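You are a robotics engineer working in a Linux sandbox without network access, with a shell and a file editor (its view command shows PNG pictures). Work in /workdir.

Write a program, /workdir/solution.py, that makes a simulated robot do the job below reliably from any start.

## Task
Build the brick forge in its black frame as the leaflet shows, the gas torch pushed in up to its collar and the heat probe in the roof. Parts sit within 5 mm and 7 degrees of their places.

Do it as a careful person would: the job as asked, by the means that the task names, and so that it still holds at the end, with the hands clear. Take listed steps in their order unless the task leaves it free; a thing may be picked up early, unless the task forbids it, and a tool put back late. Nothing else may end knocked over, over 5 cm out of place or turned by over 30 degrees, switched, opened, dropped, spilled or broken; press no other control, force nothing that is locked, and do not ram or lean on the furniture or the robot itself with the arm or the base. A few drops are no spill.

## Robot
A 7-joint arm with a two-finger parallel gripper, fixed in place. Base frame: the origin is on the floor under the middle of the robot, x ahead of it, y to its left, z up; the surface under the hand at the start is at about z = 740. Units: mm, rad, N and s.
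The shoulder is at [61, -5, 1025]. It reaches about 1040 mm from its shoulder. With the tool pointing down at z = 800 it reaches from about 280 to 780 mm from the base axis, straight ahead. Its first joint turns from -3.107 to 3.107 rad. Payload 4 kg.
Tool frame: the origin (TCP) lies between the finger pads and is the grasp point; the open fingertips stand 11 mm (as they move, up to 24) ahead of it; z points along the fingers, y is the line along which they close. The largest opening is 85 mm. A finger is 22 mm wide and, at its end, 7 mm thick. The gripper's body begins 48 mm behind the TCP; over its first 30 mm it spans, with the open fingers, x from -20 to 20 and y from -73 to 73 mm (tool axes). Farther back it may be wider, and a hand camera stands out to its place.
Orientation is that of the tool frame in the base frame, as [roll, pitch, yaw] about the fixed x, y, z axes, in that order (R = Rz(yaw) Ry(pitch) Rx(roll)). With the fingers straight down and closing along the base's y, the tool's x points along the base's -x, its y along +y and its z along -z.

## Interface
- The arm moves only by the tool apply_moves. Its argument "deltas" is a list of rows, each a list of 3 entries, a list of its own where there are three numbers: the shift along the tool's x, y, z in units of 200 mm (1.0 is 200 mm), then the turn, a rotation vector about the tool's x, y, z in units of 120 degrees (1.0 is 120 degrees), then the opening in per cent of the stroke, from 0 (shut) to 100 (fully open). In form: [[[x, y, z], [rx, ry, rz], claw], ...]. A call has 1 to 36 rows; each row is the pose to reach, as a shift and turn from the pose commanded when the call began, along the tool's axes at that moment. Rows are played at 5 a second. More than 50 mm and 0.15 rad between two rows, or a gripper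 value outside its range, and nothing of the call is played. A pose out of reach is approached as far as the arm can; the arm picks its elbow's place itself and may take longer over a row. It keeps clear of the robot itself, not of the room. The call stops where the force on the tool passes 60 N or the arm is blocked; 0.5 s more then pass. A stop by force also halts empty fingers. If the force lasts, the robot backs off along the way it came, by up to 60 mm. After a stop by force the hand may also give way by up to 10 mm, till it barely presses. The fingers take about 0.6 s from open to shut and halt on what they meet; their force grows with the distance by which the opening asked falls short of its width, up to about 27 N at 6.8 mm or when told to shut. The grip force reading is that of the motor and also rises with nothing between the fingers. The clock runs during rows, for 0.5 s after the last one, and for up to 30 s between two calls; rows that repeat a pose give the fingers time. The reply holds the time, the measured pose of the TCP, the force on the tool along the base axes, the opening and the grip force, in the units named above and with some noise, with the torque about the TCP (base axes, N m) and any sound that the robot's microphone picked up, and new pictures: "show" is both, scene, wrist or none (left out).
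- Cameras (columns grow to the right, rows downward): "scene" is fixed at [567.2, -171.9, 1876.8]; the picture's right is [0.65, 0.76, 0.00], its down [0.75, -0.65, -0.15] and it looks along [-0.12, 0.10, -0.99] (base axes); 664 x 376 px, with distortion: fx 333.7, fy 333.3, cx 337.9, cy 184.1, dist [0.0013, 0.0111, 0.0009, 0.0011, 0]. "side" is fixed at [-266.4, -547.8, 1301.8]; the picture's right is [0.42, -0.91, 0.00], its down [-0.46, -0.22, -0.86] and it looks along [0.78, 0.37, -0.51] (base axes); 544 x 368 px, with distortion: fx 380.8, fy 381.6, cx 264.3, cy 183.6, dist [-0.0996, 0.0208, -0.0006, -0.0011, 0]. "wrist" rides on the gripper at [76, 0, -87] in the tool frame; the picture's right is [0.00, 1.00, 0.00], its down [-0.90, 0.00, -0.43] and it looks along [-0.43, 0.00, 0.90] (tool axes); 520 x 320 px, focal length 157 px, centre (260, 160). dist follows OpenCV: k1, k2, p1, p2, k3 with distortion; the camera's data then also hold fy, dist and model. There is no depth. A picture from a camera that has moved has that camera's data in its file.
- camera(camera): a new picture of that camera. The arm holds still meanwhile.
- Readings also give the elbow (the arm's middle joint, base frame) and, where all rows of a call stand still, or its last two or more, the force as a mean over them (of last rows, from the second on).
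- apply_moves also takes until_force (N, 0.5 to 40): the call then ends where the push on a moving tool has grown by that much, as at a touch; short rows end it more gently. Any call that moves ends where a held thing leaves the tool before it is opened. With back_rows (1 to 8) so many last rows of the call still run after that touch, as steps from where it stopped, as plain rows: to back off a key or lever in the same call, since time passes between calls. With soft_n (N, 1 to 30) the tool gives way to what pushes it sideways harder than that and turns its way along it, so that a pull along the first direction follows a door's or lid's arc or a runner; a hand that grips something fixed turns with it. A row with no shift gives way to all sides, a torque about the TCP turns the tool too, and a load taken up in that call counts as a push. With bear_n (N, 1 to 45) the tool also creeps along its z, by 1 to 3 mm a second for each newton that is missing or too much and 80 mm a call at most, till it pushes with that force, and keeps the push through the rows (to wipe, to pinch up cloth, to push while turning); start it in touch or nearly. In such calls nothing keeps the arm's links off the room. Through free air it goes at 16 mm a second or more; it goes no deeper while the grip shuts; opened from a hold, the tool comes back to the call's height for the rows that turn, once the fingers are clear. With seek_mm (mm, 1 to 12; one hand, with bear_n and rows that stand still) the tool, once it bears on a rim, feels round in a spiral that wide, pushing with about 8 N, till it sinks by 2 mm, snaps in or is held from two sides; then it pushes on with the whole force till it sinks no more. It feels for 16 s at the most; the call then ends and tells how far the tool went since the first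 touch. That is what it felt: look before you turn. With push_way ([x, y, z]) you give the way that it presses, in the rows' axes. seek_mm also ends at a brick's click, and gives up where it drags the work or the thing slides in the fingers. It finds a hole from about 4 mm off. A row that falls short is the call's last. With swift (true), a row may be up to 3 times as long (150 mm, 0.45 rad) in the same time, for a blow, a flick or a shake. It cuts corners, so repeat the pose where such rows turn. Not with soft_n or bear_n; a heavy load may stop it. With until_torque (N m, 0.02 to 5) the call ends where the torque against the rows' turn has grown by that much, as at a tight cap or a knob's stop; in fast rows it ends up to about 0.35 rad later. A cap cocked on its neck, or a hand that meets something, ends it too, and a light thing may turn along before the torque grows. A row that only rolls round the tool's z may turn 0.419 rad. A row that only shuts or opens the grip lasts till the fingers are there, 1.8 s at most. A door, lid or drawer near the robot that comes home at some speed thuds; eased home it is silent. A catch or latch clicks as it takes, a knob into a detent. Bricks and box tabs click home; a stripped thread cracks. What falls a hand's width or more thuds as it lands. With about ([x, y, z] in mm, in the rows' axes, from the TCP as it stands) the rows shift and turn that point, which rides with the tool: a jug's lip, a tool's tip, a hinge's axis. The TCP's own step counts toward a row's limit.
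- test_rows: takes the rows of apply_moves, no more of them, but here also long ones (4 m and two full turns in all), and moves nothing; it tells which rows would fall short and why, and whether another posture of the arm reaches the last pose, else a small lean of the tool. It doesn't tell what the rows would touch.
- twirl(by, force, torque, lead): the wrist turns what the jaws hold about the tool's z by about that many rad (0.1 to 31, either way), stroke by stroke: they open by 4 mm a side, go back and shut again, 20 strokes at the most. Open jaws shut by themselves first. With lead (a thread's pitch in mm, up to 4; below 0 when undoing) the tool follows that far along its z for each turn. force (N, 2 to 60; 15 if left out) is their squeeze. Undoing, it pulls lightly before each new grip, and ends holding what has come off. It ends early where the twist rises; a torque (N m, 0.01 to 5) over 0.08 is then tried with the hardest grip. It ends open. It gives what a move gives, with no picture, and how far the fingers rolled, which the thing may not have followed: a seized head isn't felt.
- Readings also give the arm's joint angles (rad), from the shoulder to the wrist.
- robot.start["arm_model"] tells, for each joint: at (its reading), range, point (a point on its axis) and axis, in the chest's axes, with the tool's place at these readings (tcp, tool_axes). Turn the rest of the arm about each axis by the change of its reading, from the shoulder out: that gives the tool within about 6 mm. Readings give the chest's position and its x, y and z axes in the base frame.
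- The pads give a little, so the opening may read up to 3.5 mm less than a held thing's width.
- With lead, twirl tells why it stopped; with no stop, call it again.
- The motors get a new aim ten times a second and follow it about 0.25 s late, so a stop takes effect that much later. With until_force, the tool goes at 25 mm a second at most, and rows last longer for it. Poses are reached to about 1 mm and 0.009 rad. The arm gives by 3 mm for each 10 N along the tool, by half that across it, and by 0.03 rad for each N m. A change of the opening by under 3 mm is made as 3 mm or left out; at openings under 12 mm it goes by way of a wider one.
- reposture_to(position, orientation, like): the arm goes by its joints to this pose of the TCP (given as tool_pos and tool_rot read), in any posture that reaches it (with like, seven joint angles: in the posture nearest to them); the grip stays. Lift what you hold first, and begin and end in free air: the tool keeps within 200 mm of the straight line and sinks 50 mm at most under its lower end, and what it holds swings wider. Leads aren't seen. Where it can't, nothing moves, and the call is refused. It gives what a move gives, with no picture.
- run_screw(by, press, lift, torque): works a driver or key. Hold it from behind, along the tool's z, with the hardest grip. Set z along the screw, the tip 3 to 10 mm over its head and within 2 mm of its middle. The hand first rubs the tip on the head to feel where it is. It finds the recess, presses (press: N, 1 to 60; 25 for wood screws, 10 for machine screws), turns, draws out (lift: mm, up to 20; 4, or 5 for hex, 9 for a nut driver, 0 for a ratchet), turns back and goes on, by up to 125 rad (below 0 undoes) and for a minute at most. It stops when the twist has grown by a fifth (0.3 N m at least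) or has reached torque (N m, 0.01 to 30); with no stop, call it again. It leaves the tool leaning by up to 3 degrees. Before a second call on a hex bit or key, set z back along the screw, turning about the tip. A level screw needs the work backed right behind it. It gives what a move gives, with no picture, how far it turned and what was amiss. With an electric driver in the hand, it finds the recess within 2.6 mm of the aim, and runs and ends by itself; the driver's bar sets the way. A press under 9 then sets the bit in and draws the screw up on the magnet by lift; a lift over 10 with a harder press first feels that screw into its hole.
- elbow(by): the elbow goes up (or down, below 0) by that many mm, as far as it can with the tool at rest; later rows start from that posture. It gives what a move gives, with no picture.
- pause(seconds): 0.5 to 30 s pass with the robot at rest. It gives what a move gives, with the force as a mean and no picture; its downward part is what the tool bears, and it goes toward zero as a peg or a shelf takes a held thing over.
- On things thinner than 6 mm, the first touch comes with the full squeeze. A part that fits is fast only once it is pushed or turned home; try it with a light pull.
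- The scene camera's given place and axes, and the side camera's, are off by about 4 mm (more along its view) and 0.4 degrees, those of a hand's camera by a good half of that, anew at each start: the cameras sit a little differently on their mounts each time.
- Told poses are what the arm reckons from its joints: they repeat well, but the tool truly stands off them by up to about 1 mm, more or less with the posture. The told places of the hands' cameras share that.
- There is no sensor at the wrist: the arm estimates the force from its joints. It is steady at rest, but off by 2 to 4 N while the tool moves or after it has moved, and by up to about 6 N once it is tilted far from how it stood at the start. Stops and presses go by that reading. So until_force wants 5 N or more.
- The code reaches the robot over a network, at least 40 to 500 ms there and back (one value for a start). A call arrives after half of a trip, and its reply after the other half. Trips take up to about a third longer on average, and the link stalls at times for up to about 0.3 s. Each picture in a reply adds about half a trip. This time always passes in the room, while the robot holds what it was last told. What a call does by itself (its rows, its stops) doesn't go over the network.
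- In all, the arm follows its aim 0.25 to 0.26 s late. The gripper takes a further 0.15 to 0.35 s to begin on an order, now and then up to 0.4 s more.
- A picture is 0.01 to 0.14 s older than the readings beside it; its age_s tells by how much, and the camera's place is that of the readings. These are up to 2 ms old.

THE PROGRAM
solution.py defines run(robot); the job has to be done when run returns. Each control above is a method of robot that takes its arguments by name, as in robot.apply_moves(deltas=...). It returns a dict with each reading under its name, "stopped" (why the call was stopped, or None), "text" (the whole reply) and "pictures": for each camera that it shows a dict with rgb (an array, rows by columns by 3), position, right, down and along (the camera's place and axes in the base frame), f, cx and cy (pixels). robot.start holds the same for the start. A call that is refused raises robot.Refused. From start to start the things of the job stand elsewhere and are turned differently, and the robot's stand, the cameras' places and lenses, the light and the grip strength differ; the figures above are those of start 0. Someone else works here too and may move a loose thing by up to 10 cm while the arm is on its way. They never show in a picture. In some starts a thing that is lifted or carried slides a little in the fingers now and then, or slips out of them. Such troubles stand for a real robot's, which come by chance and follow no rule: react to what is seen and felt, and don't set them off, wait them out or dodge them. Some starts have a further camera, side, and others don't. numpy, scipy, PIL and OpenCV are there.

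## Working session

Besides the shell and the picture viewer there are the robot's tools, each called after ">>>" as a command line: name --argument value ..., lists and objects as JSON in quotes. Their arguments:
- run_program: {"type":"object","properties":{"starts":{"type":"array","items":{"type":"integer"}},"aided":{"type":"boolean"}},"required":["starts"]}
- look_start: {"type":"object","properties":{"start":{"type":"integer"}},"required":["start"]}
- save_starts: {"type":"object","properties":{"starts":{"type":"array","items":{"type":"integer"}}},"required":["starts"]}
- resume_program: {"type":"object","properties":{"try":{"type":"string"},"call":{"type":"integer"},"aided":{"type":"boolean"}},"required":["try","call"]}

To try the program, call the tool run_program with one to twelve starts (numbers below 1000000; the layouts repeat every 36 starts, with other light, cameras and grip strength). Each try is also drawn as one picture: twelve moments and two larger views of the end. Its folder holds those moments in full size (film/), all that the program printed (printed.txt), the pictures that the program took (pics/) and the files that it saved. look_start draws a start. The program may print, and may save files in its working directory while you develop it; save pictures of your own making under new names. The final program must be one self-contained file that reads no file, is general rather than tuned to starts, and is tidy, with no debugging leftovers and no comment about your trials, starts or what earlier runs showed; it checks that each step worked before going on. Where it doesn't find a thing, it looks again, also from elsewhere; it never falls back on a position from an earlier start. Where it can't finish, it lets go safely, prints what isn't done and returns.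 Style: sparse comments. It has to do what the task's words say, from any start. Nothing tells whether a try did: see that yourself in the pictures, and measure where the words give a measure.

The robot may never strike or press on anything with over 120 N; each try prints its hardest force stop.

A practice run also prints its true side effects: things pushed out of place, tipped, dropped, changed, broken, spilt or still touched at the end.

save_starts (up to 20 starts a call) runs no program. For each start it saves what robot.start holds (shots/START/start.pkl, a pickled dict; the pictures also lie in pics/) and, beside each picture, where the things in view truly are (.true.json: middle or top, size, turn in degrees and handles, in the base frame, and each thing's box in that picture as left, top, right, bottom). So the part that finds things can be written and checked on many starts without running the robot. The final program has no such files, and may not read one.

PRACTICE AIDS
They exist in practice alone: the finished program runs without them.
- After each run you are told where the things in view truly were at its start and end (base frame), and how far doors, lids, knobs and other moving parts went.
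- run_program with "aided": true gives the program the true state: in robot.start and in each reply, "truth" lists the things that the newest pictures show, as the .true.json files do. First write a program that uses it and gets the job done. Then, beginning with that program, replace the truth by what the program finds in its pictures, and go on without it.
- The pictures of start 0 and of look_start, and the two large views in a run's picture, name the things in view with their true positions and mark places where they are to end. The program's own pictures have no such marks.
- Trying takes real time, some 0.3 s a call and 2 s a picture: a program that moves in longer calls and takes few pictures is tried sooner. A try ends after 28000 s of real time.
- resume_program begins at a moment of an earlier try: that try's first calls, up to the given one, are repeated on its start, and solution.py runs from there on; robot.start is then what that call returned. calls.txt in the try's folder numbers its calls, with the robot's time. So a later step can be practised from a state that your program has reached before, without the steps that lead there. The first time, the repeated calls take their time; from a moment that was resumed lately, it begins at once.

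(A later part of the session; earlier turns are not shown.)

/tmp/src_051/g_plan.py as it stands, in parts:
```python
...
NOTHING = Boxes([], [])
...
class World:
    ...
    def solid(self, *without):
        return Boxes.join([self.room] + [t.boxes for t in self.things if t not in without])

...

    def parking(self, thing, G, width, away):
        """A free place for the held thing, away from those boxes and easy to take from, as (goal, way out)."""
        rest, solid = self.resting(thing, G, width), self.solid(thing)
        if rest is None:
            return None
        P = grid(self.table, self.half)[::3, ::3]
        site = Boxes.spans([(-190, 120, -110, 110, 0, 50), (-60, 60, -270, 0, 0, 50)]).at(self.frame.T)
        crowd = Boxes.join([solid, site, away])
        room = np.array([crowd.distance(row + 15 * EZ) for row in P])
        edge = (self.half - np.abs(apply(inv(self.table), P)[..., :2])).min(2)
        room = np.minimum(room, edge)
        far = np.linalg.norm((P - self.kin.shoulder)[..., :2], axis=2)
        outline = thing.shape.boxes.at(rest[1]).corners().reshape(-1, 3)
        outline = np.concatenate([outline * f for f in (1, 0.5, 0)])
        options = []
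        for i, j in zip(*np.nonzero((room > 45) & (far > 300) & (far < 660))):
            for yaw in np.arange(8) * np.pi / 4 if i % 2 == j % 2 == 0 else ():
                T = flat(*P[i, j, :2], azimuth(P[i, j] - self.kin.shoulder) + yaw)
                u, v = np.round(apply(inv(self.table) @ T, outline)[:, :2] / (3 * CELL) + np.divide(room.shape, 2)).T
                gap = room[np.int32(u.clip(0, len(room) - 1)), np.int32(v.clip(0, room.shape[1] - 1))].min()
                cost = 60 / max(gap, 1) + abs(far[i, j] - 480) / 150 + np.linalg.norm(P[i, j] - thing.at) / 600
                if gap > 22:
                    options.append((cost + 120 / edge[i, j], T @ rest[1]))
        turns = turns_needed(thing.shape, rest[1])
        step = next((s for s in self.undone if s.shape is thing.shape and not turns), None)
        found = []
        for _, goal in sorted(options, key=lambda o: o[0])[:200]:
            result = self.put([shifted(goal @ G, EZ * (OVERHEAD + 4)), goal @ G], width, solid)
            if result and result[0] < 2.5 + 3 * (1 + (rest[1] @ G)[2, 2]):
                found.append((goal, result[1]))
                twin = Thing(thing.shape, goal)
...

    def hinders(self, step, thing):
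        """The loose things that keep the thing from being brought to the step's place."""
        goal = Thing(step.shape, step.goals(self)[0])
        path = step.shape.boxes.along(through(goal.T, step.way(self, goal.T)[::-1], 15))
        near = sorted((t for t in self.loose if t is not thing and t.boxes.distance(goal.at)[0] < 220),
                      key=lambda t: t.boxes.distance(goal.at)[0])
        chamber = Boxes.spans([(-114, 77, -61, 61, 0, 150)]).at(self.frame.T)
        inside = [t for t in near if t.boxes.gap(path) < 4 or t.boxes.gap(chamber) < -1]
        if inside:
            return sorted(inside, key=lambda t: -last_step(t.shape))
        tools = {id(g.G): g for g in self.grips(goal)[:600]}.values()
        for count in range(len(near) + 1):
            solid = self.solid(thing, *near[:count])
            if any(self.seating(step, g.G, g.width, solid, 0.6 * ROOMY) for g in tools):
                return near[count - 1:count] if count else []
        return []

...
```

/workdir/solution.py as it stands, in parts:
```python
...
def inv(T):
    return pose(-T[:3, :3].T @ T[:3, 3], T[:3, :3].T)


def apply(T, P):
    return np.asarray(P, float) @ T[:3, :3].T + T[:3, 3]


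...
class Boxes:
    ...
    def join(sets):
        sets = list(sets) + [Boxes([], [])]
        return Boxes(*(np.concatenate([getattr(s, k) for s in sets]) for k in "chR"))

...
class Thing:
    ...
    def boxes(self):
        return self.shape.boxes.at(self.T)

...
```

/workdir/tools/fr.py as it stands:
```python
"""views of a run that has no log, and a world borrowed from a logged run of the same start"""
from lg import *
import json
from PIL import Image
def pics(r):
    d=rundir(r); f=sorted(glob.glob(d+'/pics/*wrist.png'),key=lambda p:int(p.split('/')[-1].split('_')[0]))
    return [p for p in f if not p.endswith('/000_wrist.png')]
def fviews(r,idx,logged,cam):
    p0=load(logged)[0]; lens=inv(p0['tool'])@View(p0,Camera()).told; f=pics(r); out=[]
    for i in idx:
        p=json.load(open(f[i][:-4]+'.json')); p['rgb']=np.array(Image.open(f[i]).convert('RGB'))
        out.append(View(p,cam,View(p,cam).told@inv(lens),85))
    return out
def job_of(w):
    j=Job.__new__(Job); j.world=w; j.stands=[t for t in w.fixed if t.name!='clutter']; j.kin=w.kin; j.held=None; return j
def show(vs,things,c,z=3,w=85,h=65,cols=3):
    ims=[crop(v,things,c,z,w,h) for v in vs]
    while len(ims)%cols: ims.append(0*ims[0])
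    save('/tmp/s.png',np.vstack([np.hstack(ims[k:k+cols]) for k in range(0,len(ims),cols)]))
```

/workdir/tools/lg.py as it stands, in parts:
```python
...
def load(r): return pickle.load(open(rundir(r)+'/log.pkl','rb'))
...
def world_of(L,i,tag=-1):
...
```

```bash
cd /workdir/tools; cat > /tmp/pk.py <<'EOF'
from fr import *
L=load('051_start7218')
for i,p in enumerate(L):
    for n in p['notes']:
        if n['held']: print(i,n['tag'],n['things'][n['held']][0], np.round(n['things'][n['held']][1][:3,3]))
EOF
python3 - < /tmp/pk.py | head -60; grep -n "aside\|PARK" ../runs/051_start7218/dev.txt | head -20
```

```text
9 pre-held hearth slab [ 696. -337.  751.]
9 held hearth slab [ 696. -336.  751.]
10 pre-held hearth slab [ 696. -336.  751.]
10 held hearth slab [ 688. -333.  852.]
11 pre-held hearth slab [ 688. -333.  852.]
11 held hearth slab [ 587. -219.  812.]
11 forge hearth slab [ 587. -219.  812.]
12 pre-held hearth slab [ 587. -219.  812.]
12 held hearth slab [ 591. -223.  764.]
15 pre-held wall brick [676. -99. 778.]
15 held wall brick [675. -99. 777.]
16 pre-held wall brick [675. -99. 777.]
16 held wall brick [676. -99. 877.]
26 pre-held wall brick [676. -99. 778.]
26 held wall brick [675. -99. 778.]
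27 pre-held wall brick [675. -99. 778.]
27 held wall brick [675. -98. 877.]
28 pre-held wall brick [675. -98. 877.]
28 held wall brick [ 608. -200.  834.]
28 forge wall brick [ 608. -200.  834.]
29 pre-held wall brick [ 608. -200.  834.]
29 held wall brick [ 623. -191.  799.]
32 pre-held wall brick [850. -28. 778.]
32 held wall brick [839. -28. 881.]
42 pre-held wall brick [ 850. -140.  756.]
42 held wall brick [ 850. -140.  756.]
43 pre-held wall brick [ 850. -140.  756.]
43 held wall brick [ 850. -140.  856.]
53 pre-held wall brick [ 848. -137.  756.]
53 held wall brick [ 848. -137.  756.]
54 pre-held wall brick [ 848. -137.  756.]
54 held wall brick [ 848. -136.  855.]
64 pre-held wall brick [ 162. -483.  816.]
64 held wall brick [ 173. -480.  918.]
43:MOVE wall brick -> aside cost 1.5 width 76.0 open 85 G [-3.0,9.0,0.0] z [0.45,0.56,-0.7] real 452
50:MOVE wall brick -> aside cost 1.5 width 76.0 open 85 G [-3.0,9.0,0.0] z [0.45,0.56,-0.7] real 545
57:MOVE wall brick -> aside cost 3.7 width 32.0 open 58 G [-70.0,0.0,6.0] z [0.29,-0.55,-0.78] real 665
```

View /workdir/runs/051_start7218/film.png

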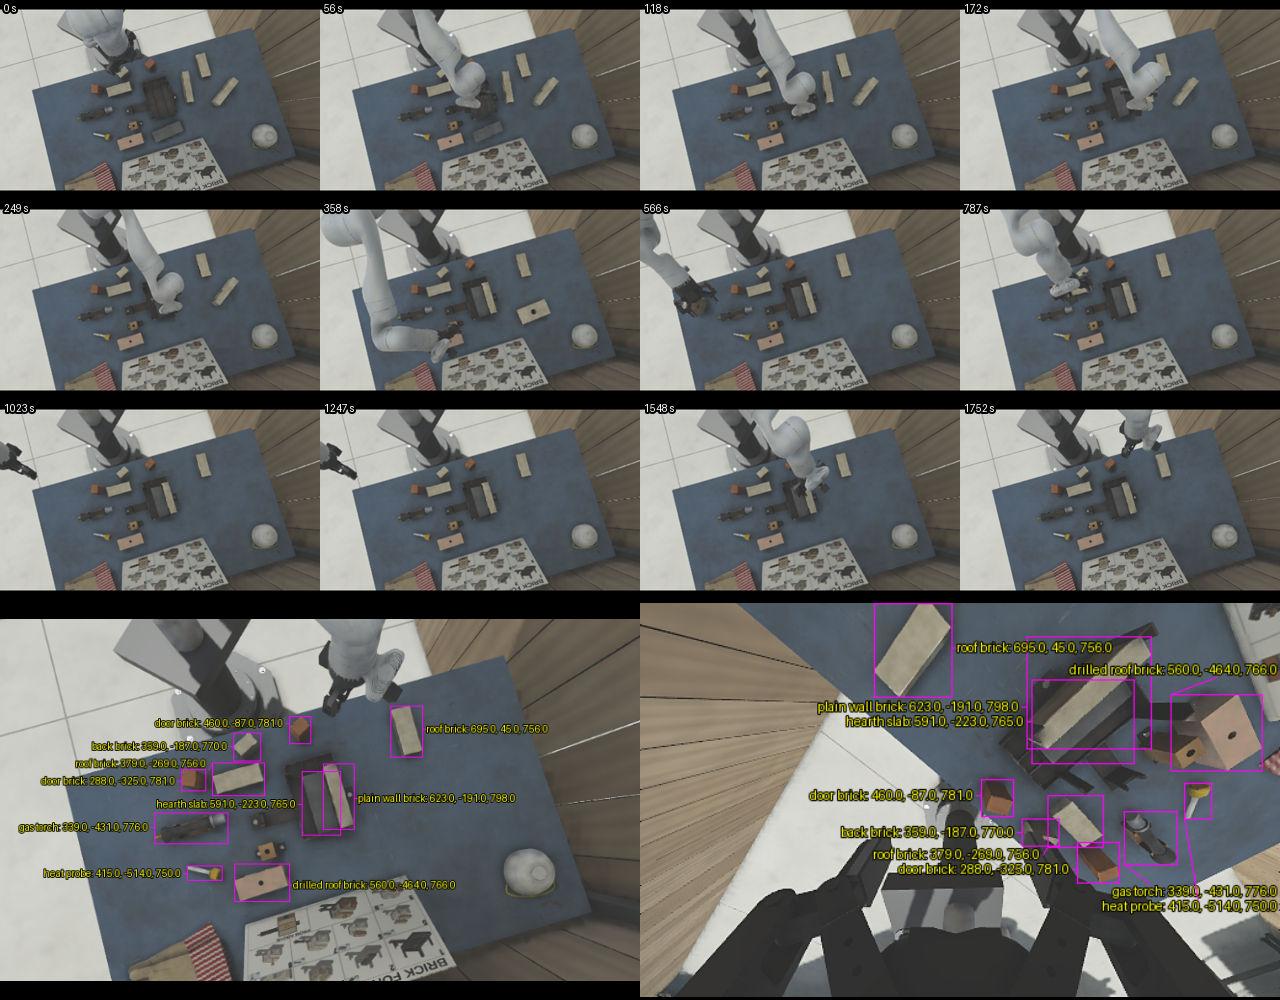

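```bash
cd /workdir/tools; cat > /tmp/pk.py <<'EOF'
from fr import *
import solution, inspect, textwrap, time, re
src=textwrap.dedent(inspect.getsource(World.parking)) if 0 else None
txt=open('/workdir/src/g_plan.py').read()
body=txt[txt.index('    def parking'):txt.index('    def hinders')]
def variant(*subs):
    b=textwrap.dedent(body)
    for a,c in subs:
        assert a in b,a
        b=b.replace(a,c)
    d=dict(vars(solution)); exec(b,d); return d['parking']
V={'old':variant(),
   'new':variant(('far < 660','far < 800'),('abs(far[i, j] - 480) / 150','abs(far[i, j] - 520) / 200'),('120 / edge[i, j]','(120 + 2 * rest[1][2, 3]) / edge[i, j]'))}
cases=[]
for d in sorted(glob.glob('/workdir/runs/05[01]_*')+glob.glob('/workdir/runs/04[789]_*')):
    try: L=load(d)
    except Exception: continue
    for i in range(1,len(L)):
        h=[n for n in L[i]['notes'] if n['tag']=='held']; h0=[n for n in L[i-1]['notes'] if n['tag']=='held']
        f=[n for n in L[i]['notes'] if n['tag']=='forge']
        h2=[n for n in L[i+1]['notes'] if n['tag']=='held'] if i+1<len(L) else []
        f2=[n for n in L[i+1]['notes'] if n['tag']=='forge'] if i+1<len(L) else []
        h3=[n for n in L[i+2]['notes'] if n['tag']=='held'] if i+2<len(L) else []
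        if h and h0 and h2 and not h3 and not f and not f2 and not [n for n in L[i-1]['notes'] if n['tag']=='forge']: cases.append((d,i))
print(len(cases))
for d,i in cases[:40]:
    L=load(d); w,v,held,n=world_of(L,i,'held')
    if held is None: continue
    G=inv(held.T)@v.tool; width=L[i]['opening']+1
    out=[]
    for k,f in V.items():
        t=time.time(); r=f(w,held,G,width,NOTHING)
        if r:
            p=r[0][:3,3]; e=(w.half-np.abs(apply(inv(w.table),p)[:2])).min()
            gap=Thing(held.shape,r[0]).boxes.gap(w.solid(held))
            out.append(f'{k} {np.round(p)} edge {e:.0f} gap {gap:.0f} far {np.hypot(*(p-w.kin.shoulder)[:2]):.0f} d {np.hypot(*(p-held.at)[:2]):.0f} t{time.time()-t:.1f}')
        else: out.append(k+' None')
    print(d[-14:],i,held.name[:8],' | '.join(out),flush=True)
EOF
timeout 550 python3 - < /tmp/pk.py
```

```text
35
/047_start7217 75 drilled  old [516. 360. 766.] edge 180 gap 25 far 581 d 10 t1.5 | new [534. 378. 766.] edge 198 gap 25 far 606 d 30 t1.6
/047_start7217 85 gas torc old [ 480. -324.  759.] edge 144 gap 25 far 531 d 128 t0.9 | new [ 480. -324.  759.] edge 144 gap 25 far 531 d 128 t1.1
/047_start7218 54 roof bri old [ 166. -481.  800.] edge 127 gap 25 far 493 d 355 t0.5 | new [ 828. -125.  800.] edge 339 gap 25 far 778 d 402 t0.6
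/047_start7218 64 roof bri old [ 153. -494.  756.] edge 111 gap 25 far 503 d 18 t0.3 | new [ 153. -494.  756.] edge 111 gap 25 far 503 d 18 t0.4
/047_start7218 86 gas torc old [ 217. -481.  759.] edge 163 gap 25 far 506 d 133 t1.2 | new [ 204. -494.  759.] edge 147 gap 25 far 515 d 149 t1.4
/049_start7221 11 door bri old [438. 382. 781.] edge 164 gap 25 far 537 d 171 t82.8 | new [491. 418. 781.] edge 218 gap 25 far 601 d 219 t77.7
/049_start7221 46 door bri old [456. 400. 781.] edge 182 gap 25 far 563 d 92 t3.1 | new [491. 418. 781.] edge 218 gap 25 far 601 d 68 t3.3
/049_start7221 56 door bri old [ 408. -320.  781.] edge 128 gap 25 far 473 d 177 t3.3 | new [ 605. -211.  781.] edge 237 gap 25 far 585 d 225 t2.9
/050_start7218 11 wall bri old [ 153. -469.  816.] edge 109 gap 25 far 478 d 501 t0.6 | new [ 726. -100.  816.] edge 253 gap 25 far 673 d 180 t0.7
/050_start7218 22 wall bri old [ 153. -469.  778.] edge 109 gap 25 far 478 d 3 t0.3 | new [ 229. -545.  778.] edge 129 gap 25 far 571 d 110 t0.4
/050_start7218 80 gas torc old [ 217. -481.  759.] edge 163 gap 25 far 506 d 133 t1.1 | new [ 204. -494.  759.] edge 147 gap 25 far 515 d 149 t1.4
/051_start3601 70 gas torc old [ 447. -291.  759.] edge 165 gap 25 far 484 d 136 t0.9 | new [ 483. -309.  759.] edge 147 gap 25 far 524 d 145 t1.5
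/051_start3601 80 heat pro old [ 429. -309.  750.] edge 147 gap 25 far 481 d 275 t3.7 | new [ 609. -237.  750.] edge 219 gap 25 far 598 d 82 t1.3
/051_start3602 63 gas torc old [ 441. -297.  759.] edge 111 gap 25 far 483 d 132 t1.7 | new [ 495. -351.  759.] edge 165 gap 25 far 559 d 144 t1.5
/051_start3604 57 drilled  old [474. 318. 800.] edge 198 gap 25 far 522 d 500 t0.7 | new [528. 318. 800.] edge 252 gap 25 far 566 d 477 t0.9
/051_start3604 71 drilled  old [456. 318. 766.] edge 180 gap 25 far 508 d 30 t1.5 | new [474. 336. 766.] edge 198 gap 25 far 533 d 9 t1.6
/051_start3604 120 door bri old [438. 300. 781.] edge 162 gap 25 far 483 d 439 t2.8 | new [492. 300. 781.] edge 216 gap 25 far 526 d 444 t3.5
/051_start3604 145 door bri old [438. 300. 756.] edge 162 gap 25 far 483 d 225 t0.9 | new [474. 318. 756.] edge 198 gap 25 far 522 d 254 t1.0
/051_start3604 149 door bri old [438. 300. 781.] edge 162 gap 25 far 483 d 1 t2.2 | new [492. 318. 781.] edge 216 gap 25 far 536 d 57 t2.2
/051_start3605 63 gas torc old [ 375. -363.  759.] edge 147 gap 25 far 481 d 163 t1.1 | new [ 429. -363.  759.] edge 147 gap 25 far 518 d 148 t1.7
/051_start3605 73 heat pro old [ 375. -363.  750.] edge 147 gap 25 far 481 d 265 t2.6 | new [ 609. -201.  750.] edge 309 gap 25 far 585 d 31 t1.6
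/051_start3609 63 gas torc old [ 492. -240.  759.] edge 162 gap 25 far 494 d 272 t1.0 | new [ 492. -240.  759.] edge 162 gap 25 far 494 d 272 t1.3
/051_start3609 73 heat pro old [ 474. -258.  750.] edge 144 gap 25 far 488 d 342 t4.9 | new [ 510. -258.  750.] edge 144 gap 25 far 519 d 341 t2.7
/051_start3609 100 door bri old [ 474. -258.  781.] edge 144 gap 25 far 488 d 476 t1.8 | new [528. 462. 781.] edge 198 gap 25 far 658 d 277 t2.5
/051_start3609 135 door bri old [ 474. -258.  781.] edge 144 gap 25 far 488 d 143 t1.8 | new [ 510. -258.  781.] edge 144 gap 25 far 519 d 158 t2.0
/051_start3610 70 heat pro old [ 372. -360.  750.] edge 144 gap 25 far 476 d 177 t1.4 | new [ 552. -288.  750.] edge 216 gap 25 far 570 d 118 t1.7
/051_start7214 10 gas torc old [ 483. -225.  759.] edge 129 gap 25 far 479 d 446 t0.5 | new [ 537. -207.  759.] edge 147 gap 25 far 520 d 425 t0.6
/051_start7215 10 gas torc old [ 444. -264.  759.] edge 144 gap 25 far 466 d 485 t0.5 | new [ 444. -264.  759.] edge 144 gap 25 far 466 d 485 t0.6
/051_start7215 67 gas torc old [ 462. -264.  759.] edge 144 gap 25 far 481 d 310 t1.8 | new [ 534. -228.  759.] edge 180 gap 25 far 526 d 267 t1.7
/051_start7217 58 gas torc old [ 480. -324.  759.] edge 144 gap 25 far 531 d 129 t1.0 | new [ 480. -324.  759.] edge 144 gap 25 far 531 d 129 t1.3
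/051_start7217 87 heat pro old [498. 342. 750.] edge 162 gap 25 far 556 d 424 t1.3 | new [534. 342. 750.] edge 198 gap 25 far 584 d 405 t1.5
/051_start7222 29 gas torc old [ 444. -234.  759.] edge 126 gap 25 far 450 d 342 t0.4 | new [ 444. -234.  759.] edge 126 gap 25 far 450 d 342 t0.5
/051_start7222 39 back bri old [534. 450. 770.] edge 252 gap 25 far 654 d 209 t0.3 | new [588. 468. 770.] edge 306 gap 25 far 705 d 207 t0.4
/051_start7222 83 heat pro old [ 498. -198.  750.] edge 162 gap 25 far 481 d 58 t1.3 | new [ 570. -180.  750.] edge 180 gap 25 far 541 d 28 t1.3
/051_start7222 110 door bri old [ 480. -234.  781.] edge 126 gap 25 far 481 d 345 t3.0 | new [ 606. -108.  781.] edge 252 gap 25 far 557 d 272 t2.4
```

```bash
cd /workdir; python3 - <<'EOF'
p='src/g_plan.py'; s=open(p).read()
for a,b in [('(far > 300) & (far < 660)','(far > 300) & (far < 790)'),
 ('abs(far[i, j] - 480) / 150','abs(far[i, j] - 520) / 200'),
 ('options.append((cost + 120 / edge[i, j], T @ rest[1]))','options.append((cost + 2 * (60 + rest[1][2, 3]) / edge[i, j], T @ rest[1]))')]:
    assert s.count(a)==1,a
    s=s.replace(a,b)
open(p,'w').write(s)
EOF
awk 'length>120{print FILENAME": "FNR}' src/*.py; ./build.sh final; wc -l solution.py; grep -n "open(\|pickle\|truth\|import " solution.py; cat src/a_geom.py src/f_arm.py src/d_kin.py
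```

```text
2081 solution.py
2:import collections
3:import functools
4:import itertools
6:import cv2
7:import numpy as np
8:from scipy import ndimage
9:from scipy.spatial.transform import Rotation
"""Builds the brick forge: hearth, walls, back, roof, torch, probe, doors. Units: mm, rad, N."""
import collections
import functools
import itertools

import cv2
import numpy as np
from scipy import ndimage
from scipy.spatial.transform import Rotation

TABLE = 740.0
EX, EY, EZ = np.eye(3)


class Trouble(Exception):
    """A step did not go as planned."""


# ---------------------------------------------------------------- geometry

def unit(v):
    v = np.asarray(v, float)
    return v / np.maximum(np.linalg.norm(v, axis=-1, keepdims=True), 1e-9)


def rot(v):
    return cv2.Rodrigues(np.asarray(v, float))[0]


def rotvec(R):
    return Rotation.from_matrix(R).as_rotvec()


def pose(t=(0, 0, 0), R=None):
    T = np.eye(4)
    T[:3, 3] = t
    if R is not None:
        T[:3, :3] = R
    return T


def flat(x, y, yaw, z=0.0):
    return pose((x, y, TABLE + z), rot(EZ * yaw))


def inv(T):
    return pose(-T[:3, :3].T @ T[:3, 3], T[:3, :3].T)


def apply(T, P):
    return np.asarray(P, float) @ T[:3, :3].T + T[:3, 3]


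def shifted(T, d):
    return pose(T[:3, 3] + d, T[:3, :3])


def turned(T, w, about=None):
    about = T[:3, 3] if about is None else about
    R = rot(w)
    return pose(about + R @ (T[:3, 3] - about), R @ T[:3, :3])


def facing(t, z, x):
    """The pose at t whose z axis is z and whose x axis is as near to x as can be."""
    z = unit(z)
    x = unit(x - z * np.dot(x, z))
    return pose(t, np.column_stack([x, np.cross(z, x), z]))


def heading(angle):
    return np.array([np.cos(angle), np.sin(angle), 0.0])


def azimuth(v):
    return np.arctan2(v[1], v[0])


def apart(A, B):
    return np.linalg.norm(A[:3, 3] - B[:3, 3]), np.linalg.norm(rotvec(A[:3, :3].T @ B[:3, :3]))


def between(A, B, step=35.0, turn=0.12):
    far, angle = apart(A, B)
    n = max(1, int(np.ceil(max(far / step, angle / turn))))
    w = rotvec(B[:3, :3] @ A[:3, :3].T)
    return [shifted(turned(A, w * f), (B[:3, 3] - A[:3, 3]) * f) for f in np.arange(1, n + 1) / n]


def through(A, poses, step=35.0):
    return [T for a, b in zip([A, *poses], poses) for T in between(a, b, step)]


class Boxes:
    """A set of oriented boxes: centres, half sizes and axes."""

    def __init__(self, c, h, R=None):
        self.c = np.asarray(c, float).reshape(-1, 3)
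        self.h = np.asarray(h, float).reshape(-1, 3)
        self.R = np.tile(np.eye(3), (len(self.c), 1, 1)) if R is None else np.asarray(R, float).reshape(-1, 3, 3)

    @staticmethod
    def spans(rows):
        s = np.asarray(rows, float).reshape(-1, 3, 2)
        return Boxes(s.mean(2), np.abs(s[..., 1] - s[..., 0]) / 2)

    @staticmethod
    def join(sets):
        sets = list(sets) + [Boxes([], [])]
        return Boxes(*(np.concatenate([getattr(s, k) for s in sets]) for k in "chR"))

    def at(self, T):
        return Boxes(apply(T, self.c), self.h, T[:3, :3] @ self.R)

    def along(self, poses):
        return Boxes.join(self.at(T) for T in poses)

    def grown(self, d):
        return Boxes(self.c, np.maximum(self.h + d, 0.01), self.R)

    def pick(self, keep):
        return Boxes(self.c[keep], self.h[keep], self.R[keep])

    def corners(self):
        signs = np.array(list(itertools.product((-1, 1), repeat=3)))
        return self.c[:, None] + (signs * self.h[:, None]) @ self.R.transpose(0, 2, 1)

    def distance(self, P):
        local = (np.asarray(P, float).reshape(-1, 3) - self.c[:, None]) @ self.R
        return np.linalg.norm(np.maximum(np.abs(local) - self.h[:, None], 0), axis=2).min(0, initial=1e9)

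    def entry(self, eye, P):
        """How far along the way from the eye to each point, as a share of it, the first box begins."""
        o = (eye - self.c[:, None]) @ self.R
        d = (P - eye) @ self.R
        d = np.where(np.abs(d) < 1e-9, 1e-9, d)
        a, b = (-self.h[:, None] - o) / d, (self.h[:, None] - o) / d
        enter, leave = np.minimum(a, b).max(2), np.maximum(a, b).min(2)
        return np.where((enter < leave) & (leave > 0), enter, np.inf).min(0, initial=np.inf)

    def hide(self, eye, P):
        return self.entry(eye, P) < 1

    def gap(self, other, enough=25.0):
        """A lower bound of the distance to the other set, by separating axes; below 0 they overlap."""
        d = other.c[None] - self.c[:, None]
        reach = np.einsum("nij,nj->ni", np.abs(self.R), self.h)[:, None] \
            + np.einsum("nij,nj->ni", np.abs(other.R), other.h)[None]
        i, j = np.nonzero((np.abs(d) - reach).max(2) < enough)
        if not len(i):
            return enough
        A, B = self.R[i].transpose(0, 2, 1), other.R[j].transpose(0, 2, 1)
        cross = np.cross(A[:, :, None], B[:, None]).reshape(-1, 9, 3)
        size = np.linalg.norm(cross, axis=2, keepdims=True)
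        axes = np.concatenate([A, B, np.where(size > 1e-3, cross / np.maximum(size, 1e-3), A[:, :1])], 1)
        span = np.abs(axes @ self.R[i]) @ self.h[i][..., None] + np.abs(axes @ other.R[j]) @ other.h[j][..., None]
        return min(enough, (np.abs(axes @ d[i, j][..., None]) - span).max(1).min())


def box_edges(boxes, step=4.0):
    """Points along the convex edges of a union of boxes, with their direction and the normals of both faces."""
    rows = []
    for c, h, R in zip(boxes.c, boxes.h, boxes.R):
        for k in range(3):
            i, j = (k + 1) % 3, (k + 2) % 3
            n = int(2 * (h[k] - 1.5) / step)
            for si, sj, s in itertools.product((-1, 1), (-1, 1), (np.arange(n + 1) - n / 2) * step):
                if h[k] >= 3:
                    p = c + R[:, k] * s + si * h[i] * R[:, i] + sj * h[j] * R[:, j]
                    rows.append([p, R[:, k], si * R[:, i], sj * R[:, j]])
    P, D, N1, N2 = np.array(rows).transpose(1, 0, 2)
    convex = (boxes.distance(P + 0.6 * N1 - 0.3 * N2) > 0) & (boxes.distance(P + 0.6 * N2 - 0.3 * N1) > 0)
    return P[convex], D[convex], N1[convex], N2[convex]


# ---------------------------------------------------------------- moving

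class Arm:
    def __init__(self, robot):
        self.robot, self.state = robot, robot.start
        self.kin = Kinematics(robot.start)
        self.aim, self.rests = self.T, 0
        self.jaws = 85.0
        self.camera = Camera()
        self.lens = inv(self.T) @ View(robot.start["pictures"]["wrist"], self.camera).told

    @property
    def T(self):
        return pose(self.state["tool_pos"], Rotation.from_euler("xyz", self.state["tool_rot"]).as_matrix())

    @property
    def opening(self):
        return float(np.clip(self.state["opening"], 0, 85))

    @property
    def in_posture(self):
        q = self.kin.joints(self.T)
        return q is not None and np.abs(q - self.state["joint angles"]).max() < 0.6

    def play(self, poses, jaws=None, **options):
        """Plays the poses as rows; tells whether the arm got to the last one."""
        self.jaws = self.jaws if jaws is None else float(np.clip(jaws, 0, 85))
        for i in range(0, len(poses), 36):
            steps = [inv(self.aim) @ T for T in poses[i:i + 36]]
            rows = [[(D[:3, 3] / 200).tolist(), (rotvec(D[:3, :3]) / np.radians(120)).tolist(), self.jaws / 0.85]
                    for D in steps]
            self.state = self.robot.apply_moves(deltas=rows, **options)
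            self.aim = poses[i:i + 36][-1]
            far, angle = apart(self.aim, self.T)
            if self.state["stopped"] or far > 10 or angle > 0.06:
                self.aim, self.rests = self.T, 0
                return False
        return True

    def reckon(self):
        """A stop leaves the commanded pose unknown; the readings in free air since then tell it on average."""
        self.rests = min(self.rests + 1, 10)
        turn, shift = rotvec(self.T[:3, :3] @ self.aim[:3, :3].T), (self.T - self.aim)[:3, 3]
        self.aim = shifted(turned(self.aim, turn / self.rests), shift / self.rests)

    def cruise(self, poses, jaws=None):
        """Plays a long way in stretches, and raises the elbow again wherever it has swung out to the side."""
        for stretch in np.array_split(poses, -(-len(poses) // 12)):
            if not self.play(list(stretch), jaws):
                return False
            self.reckon()
            q, elbow = self.kin.joints(self.T), self.state["elbow"] - self.kin.shoulder
            if q is not None and abs(elbow @ heading(q[0] + np.pi / 2)) > 70:
                self.state = self.robot.elbow(by=max(0, self.kin.upper * np.cos(q[1]) - elbow[2]) + 15)
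        return True

    def follow(self, poses, jaws=None, **options):
        return self.play(through(self.aim, poses), jaws, **options)

    def grip(self, jaws):
        self.play([self.aim], jaws)

    def aimed(self, eye, z, x):
        """The tool's pose with the axes z and x that puts the camera at eye."""
        T = facing(eye, z, x)
        return shifted(T, -T[:3, :3] @ self.lens[:3, 3])

    def look(self):
        """A picture is a little older than its readings, so the arm comes to rest first."""
        self.state = self.robot.pause(seconds=0.5)
        return View(self.robot.camera(camera="wrist")["pictures"]["wrist"], self.camera, self.T, self.opening)

    def reposture(self, T):
        angles = Rotation.from_matrix(T[:3, :3]).as_euler("xyz")
        self.state = self.robot.reposture_to(position=T[:3, 3].tolist(), orientation=angles.tolist(),
                                             like=self.kin.joints(T).tolist())
        self.aim, self.rests = self.T, 0


# ---------------------------------------------------------------- the arm's reach

class Kinematics:
    """The arm with its elbow up, in the upright plane through shoulder and wrist."""

    def __init__(self, start):
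        model = start["arm_model"]
        points = np.array(model["point"]) + start["chest position"]
        self.shoulder = np.r_[points[0, :2], points[1, 2]]
        self.upper = np.linalg.norm(points[3] - points[1])
        self.fore = np.linalg.norm(points[5] - points[3])
        self.tool = np.linalg.norm(np.array(model["tcp"]) - model["point"][5])
        self.limits = np.array(model["range"])

    def joints(self, T):
        z = T[:3, 2]
        w = T[:3, 3] - self.tool * z - self.shoulder
        far = np.linalg.norm(w)
        c = (far ** 2 - self.upper ** 2 - self.fore ** 2) / (2 * self.upper * self.fore)
        if abs(c) > 1 or np.hypot(w[0], w[1]) < 150:
            return None
        q1, q4 = azimuth(w), np.arccos(c)
        q2 = np.arccos(w[2] / far) - np.arctan2(self.fore * np.sin(q4), self.upper + self.fore * c)
        left, fore = heading(q1 + np.pi / 2), np.sin(q2 + q4) * heading(q1) + np.cos(q2 + q4) * EZ
        hinge = unit(np.cross(fore, z))
        q5 = np.arctan2(-np.dot(np.cross(left, hinge), fore), np.dot(left, hinge))
        x = np.cross(z, hinge)
        q7 = np.arctan2(-np.dot(np.cross(x, T[:3, 0]), z), np.dot(x, T[:3, 0]))
        return np.array([q1, q2, 0, q4, q5, np.arccos(np.clip(np.dot(fore, z), -1, 1)), q7])

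    def pose(self, q):
        out, left = heading(q[0]), heading(q[0] + np.pi / 2)
        upper, fore = (np.sin(a) * out + np.cos(a) * EZ for a in (q[1], q[1] + q[3]))
        hinge = rot(-fore * q[4]) @ left
        z = rot(hinge * q[5]) @ fore
        x = rot(-z * q[6]) @ np.cross(z, hinge)
        return facing(self.shoulder + self.upper * upper + self.fore * fore + self.tool * z, z, x)

    def ease(self, T):
        """How far, in rad, the pose keeps from joint limits and from stretched postures; below 0 it is out of reach."""
        q = self.joints(T)
        if q is None:
            return -1.0
        return min((q - self.limits[:, 0]).min() - 0.1, (self.limits[:, 1] - q).min() - 0.1,
                   q[3] - 0.25, q[5] - 0.2, 2.2 - abs(q[4]))

    def within(self, T):
        """The pose, drawn toward the shoulder as far as the arm's length demands."""
        w = T[:3, 3] - self.tool * T[:3, 2] - self.shoulder
        allowed = np.sqrt(max(((self.upper + self.fore) * 0.989) ** 2 - w[2] ** 2, 0))
        return shifted(T, -heading(azimuth(w)) * max(0, np.hypot(w[0], w[1]) - allowed))

    def sweep(self, A, B):
        """Rows from A to B along which the joints turn evenly."""
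        qa, qb = self.joints(A), self.joints(B)
        if qa is None or qb is None or (apart(A, B)[0] < 90 and apart(A, B)[1] < 0.4):
            return between(A, B)
        shares = np.linspace(0, 1, 41)
        fine = [self.pose(qa + (qb - qa) * f) for f in shares]
        s = np.cumsum([0] + [max(np.divide(apart(a, b), (44, 0.13))) for a, b in zip(fine, fine[1:])])
        n = int(np.ceil(s[-1]))
        return [self.pose(qa + (qb - qa) * f) for f in np.interp(np.arange(1, n + 1) / n * s[-1], s, shares)]
```

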